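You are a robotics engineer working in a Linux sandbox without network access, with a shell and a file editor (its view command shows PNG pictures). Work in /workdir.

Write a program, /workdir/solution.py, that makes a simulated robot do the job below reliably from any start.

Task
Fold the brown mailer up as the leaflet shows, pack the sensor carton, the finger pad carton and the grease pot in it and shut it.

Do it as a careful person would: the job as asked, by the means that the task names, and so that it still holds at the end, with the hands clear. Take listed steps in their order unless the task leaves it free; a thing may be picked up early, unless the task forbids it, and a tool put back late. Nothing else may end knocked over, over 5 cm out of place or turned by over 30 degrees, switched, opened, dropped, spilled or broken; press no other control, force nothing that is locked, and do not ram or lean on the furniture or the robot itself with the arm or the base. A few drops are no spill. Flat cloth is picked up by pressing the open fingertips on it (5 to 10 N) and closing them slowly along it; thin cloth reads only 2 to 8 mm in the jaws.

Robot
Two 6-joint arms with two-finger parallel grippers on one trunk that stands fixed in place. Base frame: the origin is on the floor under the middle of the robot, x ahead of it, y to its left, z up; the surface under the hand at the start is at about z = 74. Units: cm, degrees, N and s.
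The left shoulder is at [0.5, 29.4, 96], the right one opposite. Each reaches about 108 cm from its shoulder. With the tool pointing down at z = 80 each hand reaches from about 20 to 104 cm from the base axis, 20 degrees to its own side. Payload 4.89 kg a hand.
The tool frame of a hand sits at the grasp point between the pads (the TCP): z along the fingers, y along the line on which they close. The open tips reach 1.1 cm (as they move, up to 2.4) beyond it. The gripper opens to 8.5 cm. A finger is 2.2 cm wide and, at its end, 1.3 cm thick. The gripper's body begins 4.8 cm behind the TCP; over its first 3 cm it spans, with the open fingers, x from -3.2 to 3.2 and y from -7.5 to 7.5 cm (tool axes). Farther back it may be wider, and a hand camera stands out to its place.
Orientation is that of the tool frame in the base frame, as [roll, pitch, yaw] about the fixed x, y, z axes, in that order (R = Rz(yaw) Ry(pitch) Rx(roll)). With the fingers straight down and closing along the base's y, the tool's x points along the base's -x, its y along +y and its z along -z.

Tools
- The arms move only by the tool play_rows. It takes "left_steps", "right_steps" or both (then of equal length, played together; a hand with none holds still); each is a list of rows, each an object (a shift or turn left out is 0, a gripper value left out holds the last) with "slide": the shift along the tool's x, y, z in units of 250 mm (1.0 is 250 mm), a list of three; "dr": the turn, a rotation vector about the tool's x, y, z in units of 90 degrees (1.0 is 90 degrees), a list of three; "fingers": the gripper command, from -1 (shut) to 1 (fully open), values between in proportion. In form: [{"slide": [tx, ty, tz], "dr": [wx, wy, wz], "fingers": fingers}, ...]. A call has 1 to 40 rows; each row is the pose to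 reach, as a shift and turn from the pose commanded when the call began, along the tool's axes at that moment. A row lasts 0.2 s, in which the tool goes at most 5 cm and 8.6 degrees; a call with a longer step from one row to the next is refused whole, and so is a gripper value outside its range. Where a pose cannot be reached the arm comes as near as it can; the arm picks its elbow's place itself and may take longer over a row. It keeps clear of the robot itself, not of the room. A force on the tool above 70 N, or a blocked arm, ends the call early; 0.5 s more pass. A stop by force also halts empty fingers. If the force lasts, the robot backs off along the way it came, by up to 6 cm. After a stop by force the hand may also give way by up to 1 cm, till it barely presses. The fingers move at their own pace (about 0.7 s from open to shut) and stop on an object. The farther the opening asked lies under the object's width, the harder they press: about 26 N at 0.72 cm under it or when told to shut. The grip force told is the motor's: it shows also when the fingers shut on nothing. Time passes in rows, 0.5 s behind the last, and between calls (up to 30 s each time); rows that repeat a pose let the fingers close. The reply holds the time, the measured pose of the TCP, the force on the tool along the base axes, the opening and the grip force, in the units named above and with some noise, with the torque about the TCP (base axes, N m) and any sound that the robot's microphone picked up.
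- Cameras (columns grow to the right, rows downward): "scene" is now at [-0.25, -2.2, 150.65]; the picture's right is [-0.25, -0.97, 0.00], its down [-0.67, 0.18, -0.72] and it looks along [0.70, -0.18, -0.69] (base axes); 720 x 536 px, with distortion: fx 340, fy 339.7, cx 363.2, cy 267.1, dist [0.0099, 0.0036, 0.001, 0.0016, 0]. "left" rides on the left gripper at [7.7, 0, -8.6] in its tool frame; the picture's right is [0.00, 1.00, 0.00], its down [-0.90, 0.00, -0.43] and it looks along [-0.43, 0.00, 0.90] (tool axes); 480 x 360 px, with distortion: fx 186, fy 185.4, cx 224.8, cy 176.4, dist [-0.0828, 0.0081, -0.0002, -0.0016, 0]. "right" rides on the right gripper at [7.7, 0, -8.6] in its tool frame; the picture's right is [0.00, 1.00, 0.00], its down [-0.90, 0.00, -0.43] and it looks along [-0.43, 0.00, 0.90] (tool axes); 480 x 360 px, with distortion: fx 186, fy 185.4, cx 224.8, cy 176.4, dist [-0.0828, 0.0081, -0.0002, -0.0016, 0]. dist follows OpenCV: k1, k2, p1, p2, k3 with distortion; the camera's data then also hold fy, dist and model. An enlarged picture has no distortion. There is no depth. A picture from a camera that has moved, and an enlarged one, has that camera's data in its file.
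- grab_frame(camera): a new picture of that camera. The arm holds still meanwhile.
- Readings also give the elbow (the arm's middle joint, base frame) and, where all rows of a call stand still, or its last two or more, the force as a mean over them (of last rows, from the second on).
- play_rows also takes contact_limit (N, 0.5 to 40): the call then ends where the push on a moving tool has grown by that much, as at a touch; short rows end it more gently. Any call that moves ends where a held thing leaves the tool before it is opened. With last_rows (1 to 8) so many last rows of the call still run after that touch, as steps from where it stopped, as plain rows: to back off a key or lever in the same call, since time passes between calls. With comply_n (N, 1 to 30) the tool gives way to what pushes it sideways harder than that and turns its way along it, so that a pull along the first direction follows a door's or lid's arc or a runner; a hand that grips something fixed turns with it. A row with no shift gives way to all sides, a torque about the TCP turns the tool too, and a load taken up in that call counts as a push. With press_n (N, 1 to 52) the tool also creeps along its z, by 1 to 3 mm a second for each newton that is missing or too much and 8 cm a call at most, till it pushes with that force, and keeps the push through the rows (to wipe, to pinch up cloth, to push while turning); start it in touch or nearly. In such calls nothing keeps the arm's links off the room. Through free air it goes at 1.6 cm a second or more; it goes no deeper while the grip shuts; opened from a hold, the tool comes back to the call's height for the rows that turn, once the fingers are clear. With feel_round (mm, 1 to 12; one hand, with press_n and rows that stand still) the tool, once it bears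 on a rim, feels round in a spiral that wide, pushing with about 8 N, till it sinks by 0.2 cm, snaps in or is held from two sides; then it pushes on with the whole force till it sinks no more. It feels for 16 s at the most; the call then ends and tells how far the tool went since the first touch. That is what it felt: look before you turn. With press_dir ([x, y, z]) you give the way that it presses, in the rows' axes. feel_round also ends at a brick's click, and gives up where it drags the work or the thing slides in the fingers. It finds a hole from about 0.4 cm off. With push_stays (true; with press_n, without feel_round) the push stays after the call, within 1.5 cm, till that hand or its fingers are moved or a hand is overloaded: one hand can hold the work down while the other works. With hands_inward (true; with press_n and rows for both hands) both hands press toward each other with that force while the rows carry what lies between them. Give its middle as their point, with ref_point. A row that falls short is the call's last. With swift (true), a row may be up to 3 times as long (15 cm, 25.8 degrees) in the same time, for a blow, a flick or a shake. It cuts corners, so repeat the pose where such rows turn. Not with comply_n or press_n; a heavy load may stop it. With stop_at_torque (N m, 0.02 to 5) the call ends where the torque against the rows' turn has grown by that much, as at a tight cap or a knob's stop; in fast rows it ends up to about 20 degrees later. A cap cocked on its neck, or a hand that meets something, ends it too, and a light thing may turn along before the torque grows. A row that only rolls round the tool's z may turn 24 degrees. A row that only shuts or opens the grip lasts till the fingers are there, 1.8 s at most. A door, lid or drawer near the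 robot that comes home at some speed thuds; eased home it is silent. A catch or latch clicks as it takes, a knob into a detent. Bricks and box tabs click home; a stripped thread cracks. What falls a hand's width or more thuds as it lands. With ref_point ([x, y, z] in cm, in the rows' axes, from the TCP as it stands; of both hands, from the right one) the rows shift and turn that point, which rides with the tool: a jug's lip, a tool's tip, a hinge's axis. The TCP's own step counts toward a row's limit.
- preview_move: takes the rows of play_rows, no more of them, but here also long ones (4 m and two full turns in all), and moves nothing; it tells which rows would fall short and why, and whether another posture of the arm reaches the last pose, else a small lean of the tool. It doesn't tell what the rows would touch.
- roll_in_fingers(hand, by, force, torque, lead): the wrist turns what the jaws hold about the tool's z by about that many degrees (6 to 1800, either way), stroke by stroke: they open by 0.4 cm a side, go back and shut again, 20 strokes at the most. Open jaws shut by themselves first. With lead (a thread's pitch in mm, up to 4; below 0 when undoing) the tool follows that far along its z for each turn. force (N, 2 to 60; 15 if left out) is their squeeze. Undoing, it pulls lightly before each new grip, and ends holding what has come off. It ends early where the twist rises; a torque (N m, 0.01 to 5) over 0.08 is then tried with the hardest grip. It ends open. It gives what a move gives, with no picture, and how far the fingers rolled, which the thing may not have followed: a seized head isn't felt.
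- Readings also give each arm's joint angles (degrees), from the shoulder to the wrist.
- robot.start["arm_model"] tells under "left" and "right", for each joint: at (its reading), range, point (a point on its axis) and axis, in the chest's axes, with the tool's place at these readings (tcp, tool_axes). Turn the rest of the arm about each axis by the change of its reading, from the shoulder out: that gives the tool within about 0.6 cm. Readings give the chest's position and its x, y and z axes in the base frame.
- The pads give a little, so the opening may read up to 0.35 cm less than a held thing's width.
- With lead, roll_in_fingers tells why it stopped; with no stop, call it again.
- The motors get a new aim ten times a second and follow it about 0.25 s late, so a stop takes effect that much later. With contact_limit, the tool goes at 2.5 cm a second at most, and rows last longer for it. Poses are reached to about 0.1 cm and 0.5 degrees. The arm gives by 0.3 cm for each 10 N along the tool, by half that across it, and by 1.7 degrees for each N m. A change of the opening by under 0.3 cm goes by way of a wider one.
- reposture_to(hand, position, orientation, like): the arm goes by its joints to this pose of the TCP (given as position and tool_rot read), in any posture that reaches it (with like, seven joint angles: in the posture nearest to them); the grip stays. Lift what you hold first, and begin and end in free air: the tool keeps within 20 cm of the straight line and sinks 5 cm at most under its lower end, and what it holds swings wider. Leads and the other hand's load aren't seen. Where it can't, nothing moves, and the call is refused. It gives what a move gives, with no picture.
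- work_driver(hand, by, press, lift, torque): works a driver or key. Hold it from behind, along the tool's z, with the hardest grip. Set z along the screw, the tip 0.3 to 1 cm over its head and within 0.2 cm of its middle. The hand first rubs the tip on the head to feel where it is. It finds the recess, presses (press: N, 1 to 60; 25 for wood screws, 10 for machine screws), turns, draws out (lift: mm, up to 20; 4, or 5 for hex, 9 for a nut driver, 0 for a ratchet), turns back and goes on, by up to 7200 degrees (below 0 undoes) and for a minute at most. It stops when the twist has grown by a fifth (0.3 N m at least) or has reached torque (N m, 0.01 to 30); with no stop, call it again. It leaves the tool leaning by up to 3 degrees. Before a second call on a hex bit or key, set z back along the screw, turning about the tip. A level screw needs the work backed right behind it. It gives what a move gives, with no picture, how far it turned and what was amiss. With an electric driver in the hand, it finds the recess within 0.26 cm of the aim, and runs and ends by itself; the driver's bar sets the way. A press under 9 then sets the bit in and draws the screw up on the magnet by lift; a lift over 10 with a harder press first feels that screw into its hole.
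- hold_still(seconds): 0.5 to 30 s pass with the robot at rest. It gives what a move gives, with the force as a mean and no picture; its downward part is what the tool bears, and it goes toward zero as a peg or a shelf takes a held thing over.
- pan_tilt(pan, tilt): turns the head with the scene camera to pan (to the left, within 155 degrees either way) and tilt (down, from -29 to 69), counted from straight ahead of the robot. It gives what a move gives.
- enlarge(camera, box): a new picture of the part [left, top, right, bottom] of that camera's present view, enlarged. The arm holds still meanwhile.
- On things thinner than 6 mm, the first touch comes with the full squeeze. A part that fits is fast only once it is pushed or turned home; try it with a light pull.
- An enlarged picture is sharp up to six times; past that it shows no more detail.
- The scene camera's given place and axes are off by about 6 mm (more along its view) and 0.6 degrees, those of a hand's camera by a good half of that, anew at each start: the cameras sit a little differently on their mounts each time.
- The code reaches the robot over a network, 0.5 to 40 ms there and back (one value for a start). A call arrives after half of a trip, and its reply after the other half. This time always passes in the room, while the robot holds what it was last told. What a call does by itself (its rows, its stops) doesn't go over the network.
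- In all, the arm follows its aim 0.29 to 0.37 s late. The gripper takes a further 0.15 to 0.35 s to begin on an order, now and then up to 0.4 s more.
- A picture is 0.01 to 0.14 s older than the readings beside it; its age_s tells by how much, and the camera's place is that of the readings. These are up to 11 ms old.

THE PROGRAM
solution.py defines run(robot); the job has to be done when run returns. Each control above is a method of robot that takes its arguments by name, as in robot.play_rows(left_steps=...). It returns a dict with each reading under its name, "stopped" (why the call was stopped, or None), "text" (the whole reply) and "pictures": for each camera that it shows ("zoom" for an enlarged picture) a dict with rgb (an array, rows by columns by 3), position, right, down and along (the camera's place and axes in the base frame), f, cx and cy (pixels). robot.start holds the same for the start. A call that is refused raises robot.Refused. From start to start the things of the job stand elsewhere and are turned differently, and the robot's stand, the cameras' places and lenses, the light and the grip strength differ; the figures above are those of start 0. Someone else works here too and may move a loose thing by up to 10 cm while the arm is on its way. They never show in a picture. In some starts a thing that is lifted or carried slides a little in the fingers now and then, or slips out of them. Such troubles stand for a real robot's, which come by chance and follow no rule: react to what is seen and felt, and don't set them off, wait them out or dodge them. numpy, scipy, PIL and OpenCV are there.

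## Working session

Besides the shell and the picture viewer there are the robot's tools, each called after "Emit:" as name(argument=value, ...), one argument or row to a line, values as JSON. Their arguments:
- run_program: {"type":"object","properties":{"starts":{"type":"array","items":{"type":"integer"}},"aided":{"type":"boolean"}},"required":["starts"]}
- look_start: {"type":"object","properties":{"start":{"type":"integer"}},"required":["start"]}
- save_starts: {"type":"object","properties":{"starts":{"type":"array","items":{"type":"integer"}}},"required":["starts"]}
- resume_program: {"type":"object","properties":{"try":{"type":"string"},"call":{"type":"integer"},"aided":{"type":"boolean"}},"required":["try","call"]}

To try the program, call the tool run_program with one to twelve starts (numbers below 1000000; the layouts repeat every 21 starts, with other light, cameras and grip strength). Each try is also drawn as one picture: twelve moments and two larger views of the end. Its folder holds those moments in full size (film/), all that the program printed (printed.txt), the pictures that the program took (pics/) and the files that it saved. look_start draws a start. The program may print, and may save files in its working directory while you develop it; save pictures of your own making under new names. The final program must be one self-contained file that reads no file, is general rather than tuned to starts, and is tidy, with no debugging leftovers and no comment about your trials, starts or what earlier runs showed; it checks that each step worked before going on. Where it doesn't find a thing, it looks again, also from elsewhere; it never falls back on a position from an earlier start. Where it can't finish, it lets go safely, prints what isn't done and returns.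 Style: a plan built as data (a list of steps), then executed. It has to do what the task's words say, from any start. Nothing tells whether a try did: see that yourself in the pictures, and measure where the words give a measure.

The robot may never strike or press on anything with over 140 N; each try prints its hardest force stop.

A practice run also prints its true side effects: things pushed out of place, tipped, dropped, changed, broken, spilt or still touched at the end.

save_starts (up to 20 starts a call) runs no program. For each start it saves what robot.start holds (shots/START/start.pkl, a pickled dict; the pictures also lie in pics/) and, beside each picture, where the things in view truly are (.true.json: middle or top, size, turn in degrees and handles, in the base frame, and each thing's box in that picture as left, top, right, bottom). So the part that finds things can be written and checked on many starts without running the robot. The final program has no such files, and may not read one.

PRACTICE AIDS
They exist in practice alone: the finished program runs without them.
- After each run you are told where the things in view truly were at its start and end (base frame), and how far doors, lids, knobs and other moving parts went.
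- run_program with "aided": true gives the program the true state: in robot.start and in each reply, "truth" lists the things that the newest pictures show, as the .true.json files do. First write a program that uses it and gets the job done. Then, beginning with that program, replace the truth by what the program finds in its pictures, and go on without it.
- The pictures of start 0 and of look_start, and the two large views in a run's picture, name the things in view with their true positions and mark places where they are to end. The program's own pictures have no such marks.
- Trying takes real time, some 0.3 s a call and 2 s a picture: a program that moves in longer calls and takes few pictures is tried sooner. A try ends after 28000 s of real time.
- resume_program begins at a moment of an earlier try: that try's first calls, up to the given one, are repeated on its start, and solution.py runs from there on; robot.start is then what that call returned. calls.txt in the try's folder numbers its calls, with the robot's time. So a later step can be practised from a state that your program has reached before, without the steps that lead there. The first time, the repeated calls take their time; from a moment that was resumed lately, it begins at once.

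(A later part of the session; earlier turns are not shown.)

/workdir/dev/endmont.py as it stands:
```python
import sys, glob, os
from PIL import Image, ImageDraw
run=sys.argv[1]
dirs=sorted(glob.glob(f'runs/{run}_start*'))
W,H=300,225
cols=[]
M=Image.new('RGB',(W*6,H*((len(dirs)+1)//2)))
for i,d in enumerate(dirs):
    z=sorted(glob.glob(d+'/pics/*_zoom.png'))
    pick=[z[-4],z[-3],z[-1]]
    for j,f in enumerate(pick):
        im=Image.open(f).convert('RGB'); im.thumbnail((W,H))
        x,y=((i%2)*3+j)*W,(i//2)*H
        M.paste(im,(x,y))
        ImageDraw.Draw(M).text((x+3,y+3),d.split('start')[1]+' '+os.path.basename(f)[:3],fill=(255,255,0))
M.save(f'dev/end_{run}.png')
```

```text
truly, at the end (base frame, cm): brown mailer middle [61.6, 25.8, 74.1], turned -74.0 degrees; brown mailer left wall top middle [59.2, 34.4, 79.3], turned to 88.3 degrees (shut 90.0, open 0.0); brown mailer left outer wall middle [59.1, 34.6, 76.7], turned to 89.5 degrees (shut 90.0, open 0.0); brown mailer left lid wing middle [59.3, 33.7, 77.2], turned to 91.5 degrees (shut 90.0, open 0.0); brown mailer left inner wall middle [59.3, 34.1, 76.8], turned to 90.9 degrees (shut 90.0, open 0.0); brown mailer lid middle [61.6, 25.8, 79.1], turned to 90.8 degrees (shut 90.0, open 0.0); brown mailer front wall middle [56.7, 24.4, 76.7], turned to 88.9 degrees (shut 90.0, open 0.0); brown mailer tuck flap middle [56.9, 24.5, 76.6], turned to 88.8 degrees (shut 90.0, open 0.0); brown mailer back wall middle [66.5, 27.2, 76.7], turned to 91.5 degrees (shut 90.0, open 0.0); brown mailer right wall top middle [64.1, 17.3, 79.3], turned to 89.2 degrees (shut 90.0, open 0.0)
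truly, parts that move: brown mailer right inner wall turns from 90 (shut) to 0 (open) degrees: -0 at the start, -36.8 to 104 on the way, 90 at the end; brown mailer right wall top turns from 90 (shut) to 0 (open) degrees: -0 at the start, -0 to 101.2 on the way, 89.2 at the end; brown mailer right outer wall turns from 90 (shut) to 0 (open) degrees: -0 at the start, -0.3 to 90.5 on the way, 89.5 at the end; brown mailer right front ear turns from 90 (shut) to 0 (open) degrees: -0 at the start, -59.3 to 159.8 on the way, 89.5 at the end; brown mailer right back ear turns from 90 (shut) to 0 (open) degrees: 0 at the start, -72.5 to 155.3 on the way, 89.5 at the end; brown mailer front wall turns from 90 (shut) to 0 (open) degrees: 0 at the start, 0 to 157.5 on the way, 88.9 at the end; brown mailer right lid wing turns from 90 (shut) to 0 (open) degrees: 0 at the start, 0 to 145.5 on the way, 88.8 at the end; brown mailer left front ear turns from 90 (shut) to 0 (open) degrees: -0 at the start, -59.3 to 160.6 on the way, 89.4 at the end
The sensor carton has slipped from the fingers.
The mailer is folded, packed and shut.

start 622: the program ran to its end; ended at 1213 s after 485 calls; force stops 0; side effects: none; picture: runs/071_start622/film.png
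truly, at the start (base frame, cm): brown mailer middle [77.7, -16.5, 74.1], turned 70.0 degrees; sensor carton middle [84.3, 7.9, 75.1], turned -88.0 degrees; brown mailer inside top [77.4, -16.4, 74.2], turned 70.0 degrees; finger pad carton middle [96.0, 10.7, 75.0], turned 144.0 degrees; grease pot middle [51.8, -25.1, 75.2], turned -15.0 degrees; brown mailer left inner wall middle [71.9, -32.8, 74.1], turned to -0.0 degrees (shut 90.0, open 0.0); brown mailer left wall top middle [72.8, -30.2, 74.1], turned to -0.0 degrees (shut 90.0, open 0.0); brown mailer left back ear middle [66.9, -24.3, 74.1], turned to 0.0 degrees (shut 90.0, open 0.0); brown mailer left outer wall middle [73.8, -27.5, 74.1], turned to -0.0 degrees (shut 90.0, open 0.0); brown mailer left lid wing middle [59.8, -20.8, 74.1], turned to 0.0 degrees (shut 90.0, open 0.0); brown mailer left front ear middle [81.1, -29.4, 74.1], turned to -0.0 degrees (shut 90.0, open 0.0); brown mailer right lid wing middle [66.7, -1.7, 74.1], turned to 0.0 degrees (shut 90.0, open 0.0); brown mailer tuck flap middle [56.5, -8.8, 74.1], turned to -0.0 degrees (shut 90.0, open 0.0); masking tape middle [78.0, -66.2, 75.2], turned -135.0 degrees; brown mailer back wall middle [70.5, -13.9, 74.1], turned to -0.0 degrees (shut 90.0, open 0.0); brown mailer lid middle [63.3, -11.3, 74.1], turned to -0.0 degrees (shut 90.0, open 0.0)
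truly, at the end (base frame, cm): brown mailer middle [60.5, -19.7, 74.1], turned -100.0 degrees; brown mailer right wall top middle [58.9, -28.4, 79.3], turned to 91.5 degrees (shut 90.0, open 0.0); brown mailer right outer wall middle [58.9, -28.6, 76.7], turned to 89.5 degrees (shut 90.0, open 0.0); brown mailer right lid wing middle [58.9, -27.8, 77.2], turned to 88.8 degrees (shut 90.0, open 0.0); brown mailer right inner wall middle [58.9, -28.1, 76.8], turned to 87.7 degrees (shut 90.0, open 0.0); shallow arm cover middle [70.0, 62.9, 76.3], turned -135.0 degrees; brown mailer lid middle [60.4, -19.7, 79.1], turned to 90.8 degrees (shut 90.0, open 0.0); brown mailer front wall middle [55.4, -18.8, 76.7], turned to 89.0 degrees (shut 90.0, open 0.0); brown mailer tuck flap middle [55.6, -18.8, 76.6], turned to 88.8 degrees (shut 90.0, open 0.0); brown mailer back wall middle [65.4, -20.6, 76.7], turned to 91.5 degrees (shut 90.0, open 0.0)
truly, parts that move: brown mailer left inner wall turns from 90 (shut) to 0 (open) degrees: -0 at the start, -45.9 to 107 on the way, 83.8 at the end; brown mailer left wall top turns from 90 (shut) to 0 (open) degrees: -0 at the start, -0.1 to 110.6 on the way, 95.4 at the end; brown mailer left back ear turns from 90 (shut) to 0 (open) degrees: 0 at the start, -73.9 to 159.9 on the way, 89.5 at the end; brown mailer left outer wall turns from 90 (shut) to 0 (open) degrees: -0 at the start, -0.3 to 90.5 on the way, 89.5 at the end; brown mailer left lid wing turns from 90 (shut) to 0 (open) degrees: 0 at the start, 0 to 148.7 on the way, 88.8 at the end; brown mailer left front ear turns from 90 (shut) to 0 (open) degrees: -0 at the start, -58.9 to 153.9 on the way, 89.4 at the end; brown mailer right lid wing turns from 90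 (shut) to 0 (open) degrees: 0 at the start, 0 to 149.7 on the way, 88.8 at the end; brown mailer tuck flap turns from 90 (shut) to 0 (open) degrees: -0 at the start, -3.1 to 139.3 on the way, 88.8 at the end
The mailer is folded, packed and shut.

start 623: the program ran to its end; ended at 1109 s after 441 calls; force stops 0; side effects: none; picture: runs/071_start623/film.png
truly, at the start (base frame, cm): brown mailer middle [50.6, 44.7, 74.1], turned -107.0 degrees; sensor carton middle [64.1, 62.1, 75.1], turned 71.0 degrees; brown mailer inside top [50.9, 44.6, 74.2], turned -107.0 degrees; finger pad carton middle [40.8, 73.7, 75.0], turned 44.0 degrees; grease pot middle [60.9, 19.1, 75.2], turned 0.0 degrees; brown mailer left inner wall middle [55.6, 61.3, 74.1], turned to -0.0 degrees (shut 90.0, open 0.0); brown mailer left wall top middle [54.8, 58.6, 74.1], turned to -0.0 degrees (shut 90.0, open 0.0); brown mailer left front ear middle [46.6, 57.5, 74.1], turned to -0.0 degrees (shut 90.0, open 0.0); brown mailer left outer wall middle [54.0, 55.9, 74.1], turned to 0.0 degrees (shut 90.0, open 0.0); brown mailer left back ear middle [61.0, 53.1, 74.1], turned to 0.0 degrees (shut 90.0, open 0.0); brown mailer front wall middle [43.2, 47.0, 74.1], turned to 0.0 degrees (shut 90.0, open 0.0); brown mailer right inner wall middle [45.5, 28.2, 74.1], turned to -0.0 degrees (shut 90.0, open 0.0); brown mailer back wall middle [57.9, 42.5, 74.1], turned to 0.0 degrees (shut 90.0, open 0.0); brown mailer left lid wing middle [68.3, 49.9, 74.1], turned to 0.0 degrees (shut 90.0, open 0.0); brown mailer right lid wing middle [62.4, 30.5, 74.1], turned to 0.0 degrees (shut 90.0, open 0.0); brown mailer right back ear middle [54.5, 32.0, 74.1], turned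 to 0.0 degrees (shut 90.0, open 0.0)
truly, at the end (base frame, cm): brown mailer middle [48.0, 32.5, 74.1], turned -65.0 degrees; brown mailer left wall top middle [44.2, 40.5, 79.3], turned to 88.7 degrees (shut 90.0, open 0.0); brown mailer left lid wing middle [44.4, 40.0, 77.2], turned to 89.2 degrees (shut 90.0, open 0.0); brown mailer left outer wall middle [44.1, 40.7, 76.7], turned to 89.5 degrees (shut 90.0, open 0.0); brown mailer left inner wall middle [44.3, 40.3, 76.8], turned to 90.5 degrees (shut 90.0, open 0.0); brown mailer lid middle [47.9, 32.5, 79.1], turned to 90.7 degrees (shut 90.0, open 0.0); brown mailer back wall middle [52.5, 34.6, 76.7], turned to 91.5 degrees (shut 90.0, open 0.0); brown mailer tuck flap middle [43.5, 30.4, 76.6], turned to 88.8 degrees (shut 90.0, open 0.0); brown mailer front wall middle [43.3, 30.3, 76.7], turned to 89.0 degrees (shut 90.0, open 0.0); brown mailer right wall top middle [51.7, 24.4, 79.3], turned to 89.5 degrees (shut 90.0, open 0.0); brown mailer right lid wing middle [51.4, 24.9, 77.2], turned to 88.8 degrees (shut 90.0, open 0.0); brown mailer right inner wall middle [51.6, 24.7, 76.8], turned to 89.7 degrees (shut 90.0, open 0.0); brown mailer right outer wall middle [51.8, 24.2, 76.7], turned to 89.5 degrees (shut 90.0, open 0.0); mailer leaflet middle [84.5, 36.4, 87.3], turned -99.0 degrees
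truly, parts that move: brown mailer left inner wall turns from 90 (shut) to 0 (open) degrees: -0 at the start, -26.6 to 104.6 on the way, 90.5 at the end; brown mailer left wall top turns from 90 (shut) to 0 (open) degrees: -0 at the start, -0 to 96.7 on the way, 88.7 at the end; brown mailer left front ear turns from 90 (shut) to 0 (open) degrees: -0 at the start, -61.3 to 156.3 on the way, 89.4 at the end; brown mailer left outer wall turns from 90 (shut) to 0 (open) degrees: 0 at the start, -0.3 to 90.6 on the way, 89.5 at the end; brown mailer left back ear turns from 90 (shut) to 0 (open) degrees: 0 at the start, -41.9 to 149.8 on the way, 89.5 at the end; brown mailer front wall turns from 90 (shut) to 0 (open) degrees: 0 at the start, 0 to 158 on the way, 89 at the end; brown mailer right inner wall turns from 90 (shut) to 0 (open) degrees: -0 at the start, -31.3 to 96 on the way, 89.7 at the end; brown mailer back wall turns from 90 (shut) to 0 (open) degrees: 0 at the start, 0 to 162.1 on the way, 91.5 at the end
The mailer is folded, packed and shut.
```

```bash
cd /workdir && python3 dev/endmont.py 071 && ls dev/end_071.png
```

```text
dev/end_071.png
```

View /workdir/dev/end_071.png

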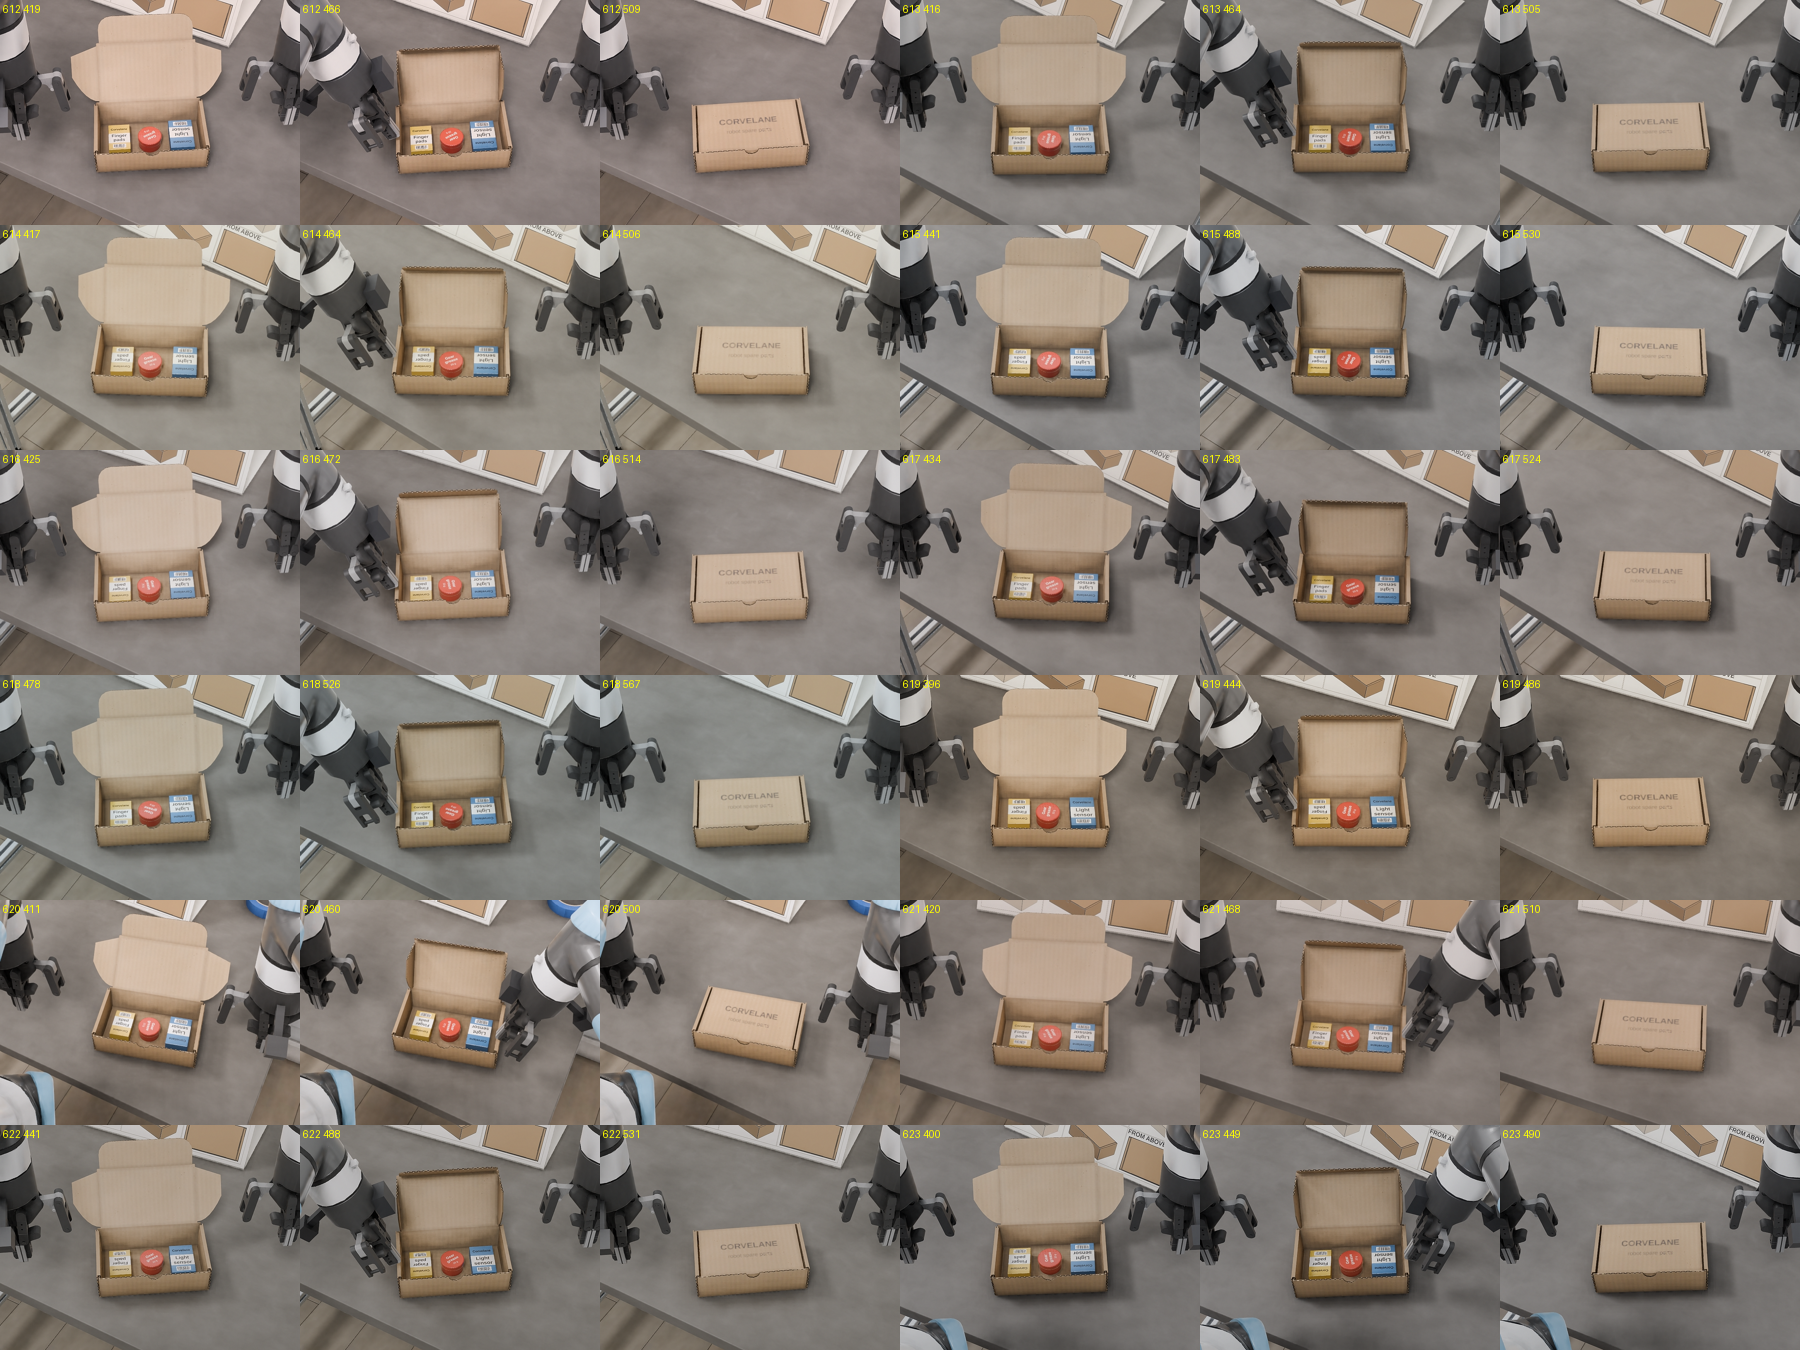

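```bash
cd /workdir && cmp solution.py dev/solution_final3.py && echo same; cat runs/07[01]*/printed.txt | sort | uniq -c; grep -n "open(\|np.load\|pickle\|imread\|imwrite\|time.sleep\|start [0-9]\|trial\|TODO" solution.py; sed -n '/^Step\b\|^Step =/,$p' solution.py | head -150; ls runs/071_start618 runs/071_start618/film; grep -c . runs/071_start618/calls.txt
```

```text
same
      1 The finger pad carton has slipped from the fingers.
      1 The grease pot has slipped from the fingers.
     24 The mailer is folded, packed and shut.
      1 The sensor carton has slipped from the fingers.
      1 Trying to lock the left side wall: stopped in row 3 (right hand): the force on the tool passed its limit at 70 N (the readings are from after the stop); the commanded pose is now the measured one.
Step = namedtuple('Step', 'name action arguments creases check', defaults=[(), {}, Job.expect])
PLAN = [
    Step('find the mailer and the items', Job.survey),
    Step('slide the blank to where both hands reach it', Job.arrange),
    Step('bring the far items near', Job.bring_near),
    Step('check the cameras against the blank', Job.calibrate),
    Step('raise the back wall', Job.raise_back_wall, (), {'back wall': 88, 'lid': -38}),
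    Step('raise the front wall', Job.raise_front_wall, (), {'front wall': 90}),
    Step('fold the right ears in', Job.fold_ears, (RIGHT,), {'right front ear': 90, 'right back ear': 90}),
    Step('fold the left ears in', Job.fold_ears, (LEFT,), {'left front ear': 90, 'left back ear': 90}),
    Step('raise and crease the left side wall', Job.crease_side_wall, (LEFT,)),
    Step('lock the left side wall', Job.lock_side_wall, (LEFT,), {'left outer wall': 90}),
    Step('raise and crease the right side wall', Job.crease_side_wall, (RIGHT,)),
    Step('lock the right side wall', Job.lock_side_wall, (RIGHT,), {'right outer wall': 90}),
    Step('see that both side walls hold', Job.check_side_walls),
    Step('pack the sensor carton at the right end', Job.pack, (SENSOR, 2.4, 6.1)),
    Step('pack the finger pad carton at the left end', Job.pack, (FINGER_PADS, -2.4, -6.3)),
    Step('pack the grease pot between them', Job.pack, (POT, -.2)),
    Step('draw the items together', Job.gather),
    Step("fold the lid's wings and tuck flap", Job.fold_lid_flaps, (),
         {'lid': -22, 'tuck flap': 64, 'left lid wing': 88, 'right lid wing': 88}),
    Step('shut the lid', Job.shut_lid, (), LID_SHUT, Job.expect_shut),
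    Step('square the front wall', Job.square_front, (), LID_SHUT, Job.expect_shut),
]


def perform(job, step):
    """Does a step and checks its creases, with a fresh look and another go after trouble; gives whether it worked."""
    for attempt in range(TRIES + 1):
        try:
            if attempt:
                job.recover(step.creases)
            job.put_back()
            step.action(job, *step.arguments)
            if step.creases:
                step.check(job, step.creases)
            return True
        except (Trouble, ValueError, cv2.error) as trouble:
            print(f'Trying to {step.name}: {trouble}.')
    return False


def run(robot):
    job = Job(robot)
    for index, step in enumerate(PLAN):
        if not perform(job, step):
            print('Not done:', '; '.join(each.name for each in PLAN[index:]))
            break
    else:
        print('The mailer is folded, packed and shut.')
    try:
        job.withdraw()
    except Trouble as trouble:
        print(f'The hands could not go all the way back: {trouble}.')
runs/071_start618:
calls.txt
film
film.png
pics
printed.txt
solution.py

runs/071_start618/film:
00_0s.png
01_52s.png
02_92s.png
03_134s.png
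04_192s.png
05_276s.png
06_438s.png
07_606s.png
08_790s.png
09_924s.png
10_1083s.png
11_1230s.png
517
```

View /workdir/runs/071_start618/film.png

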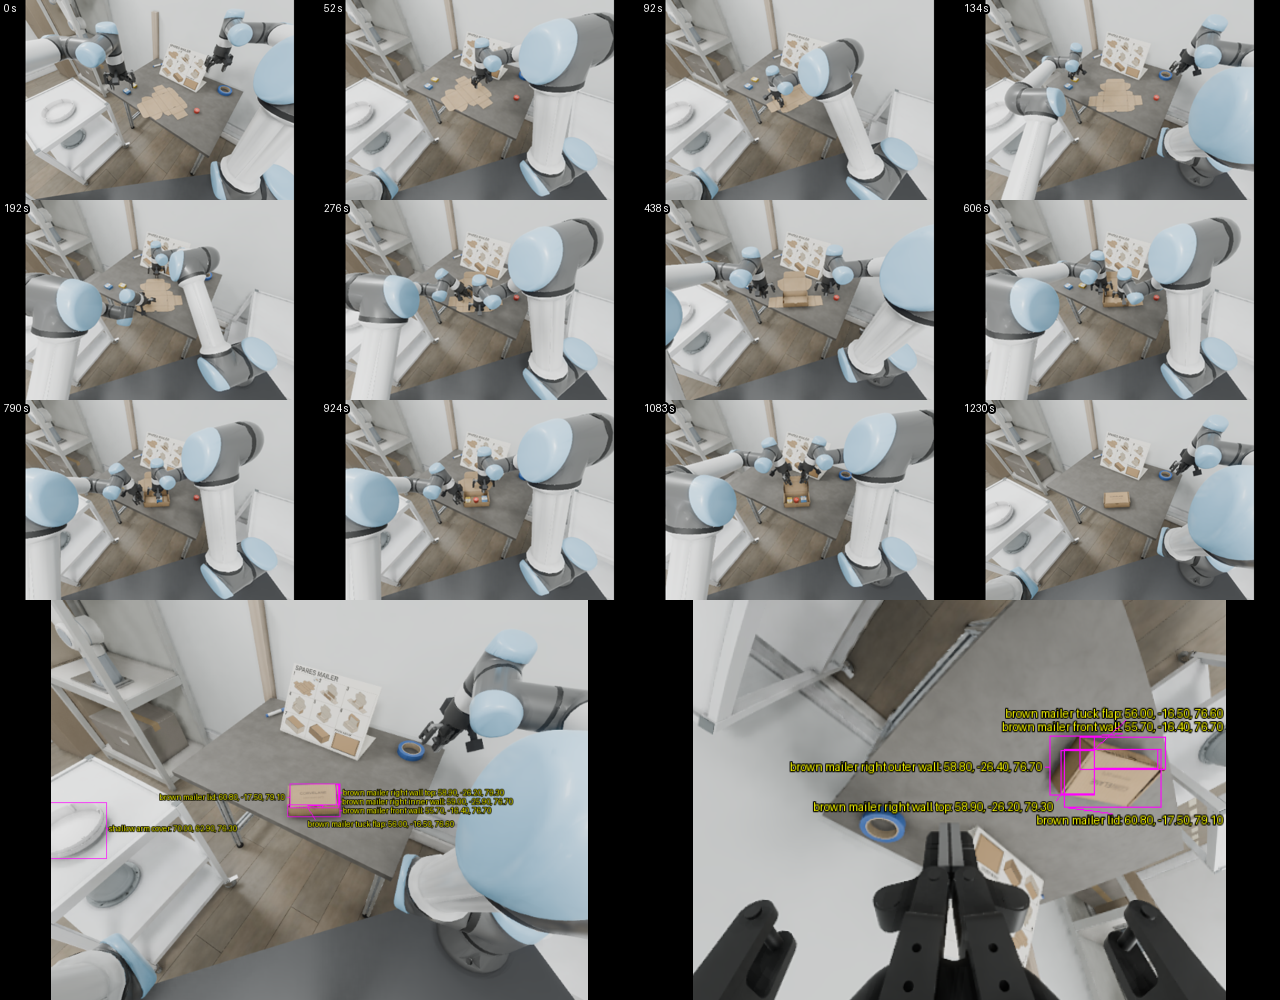

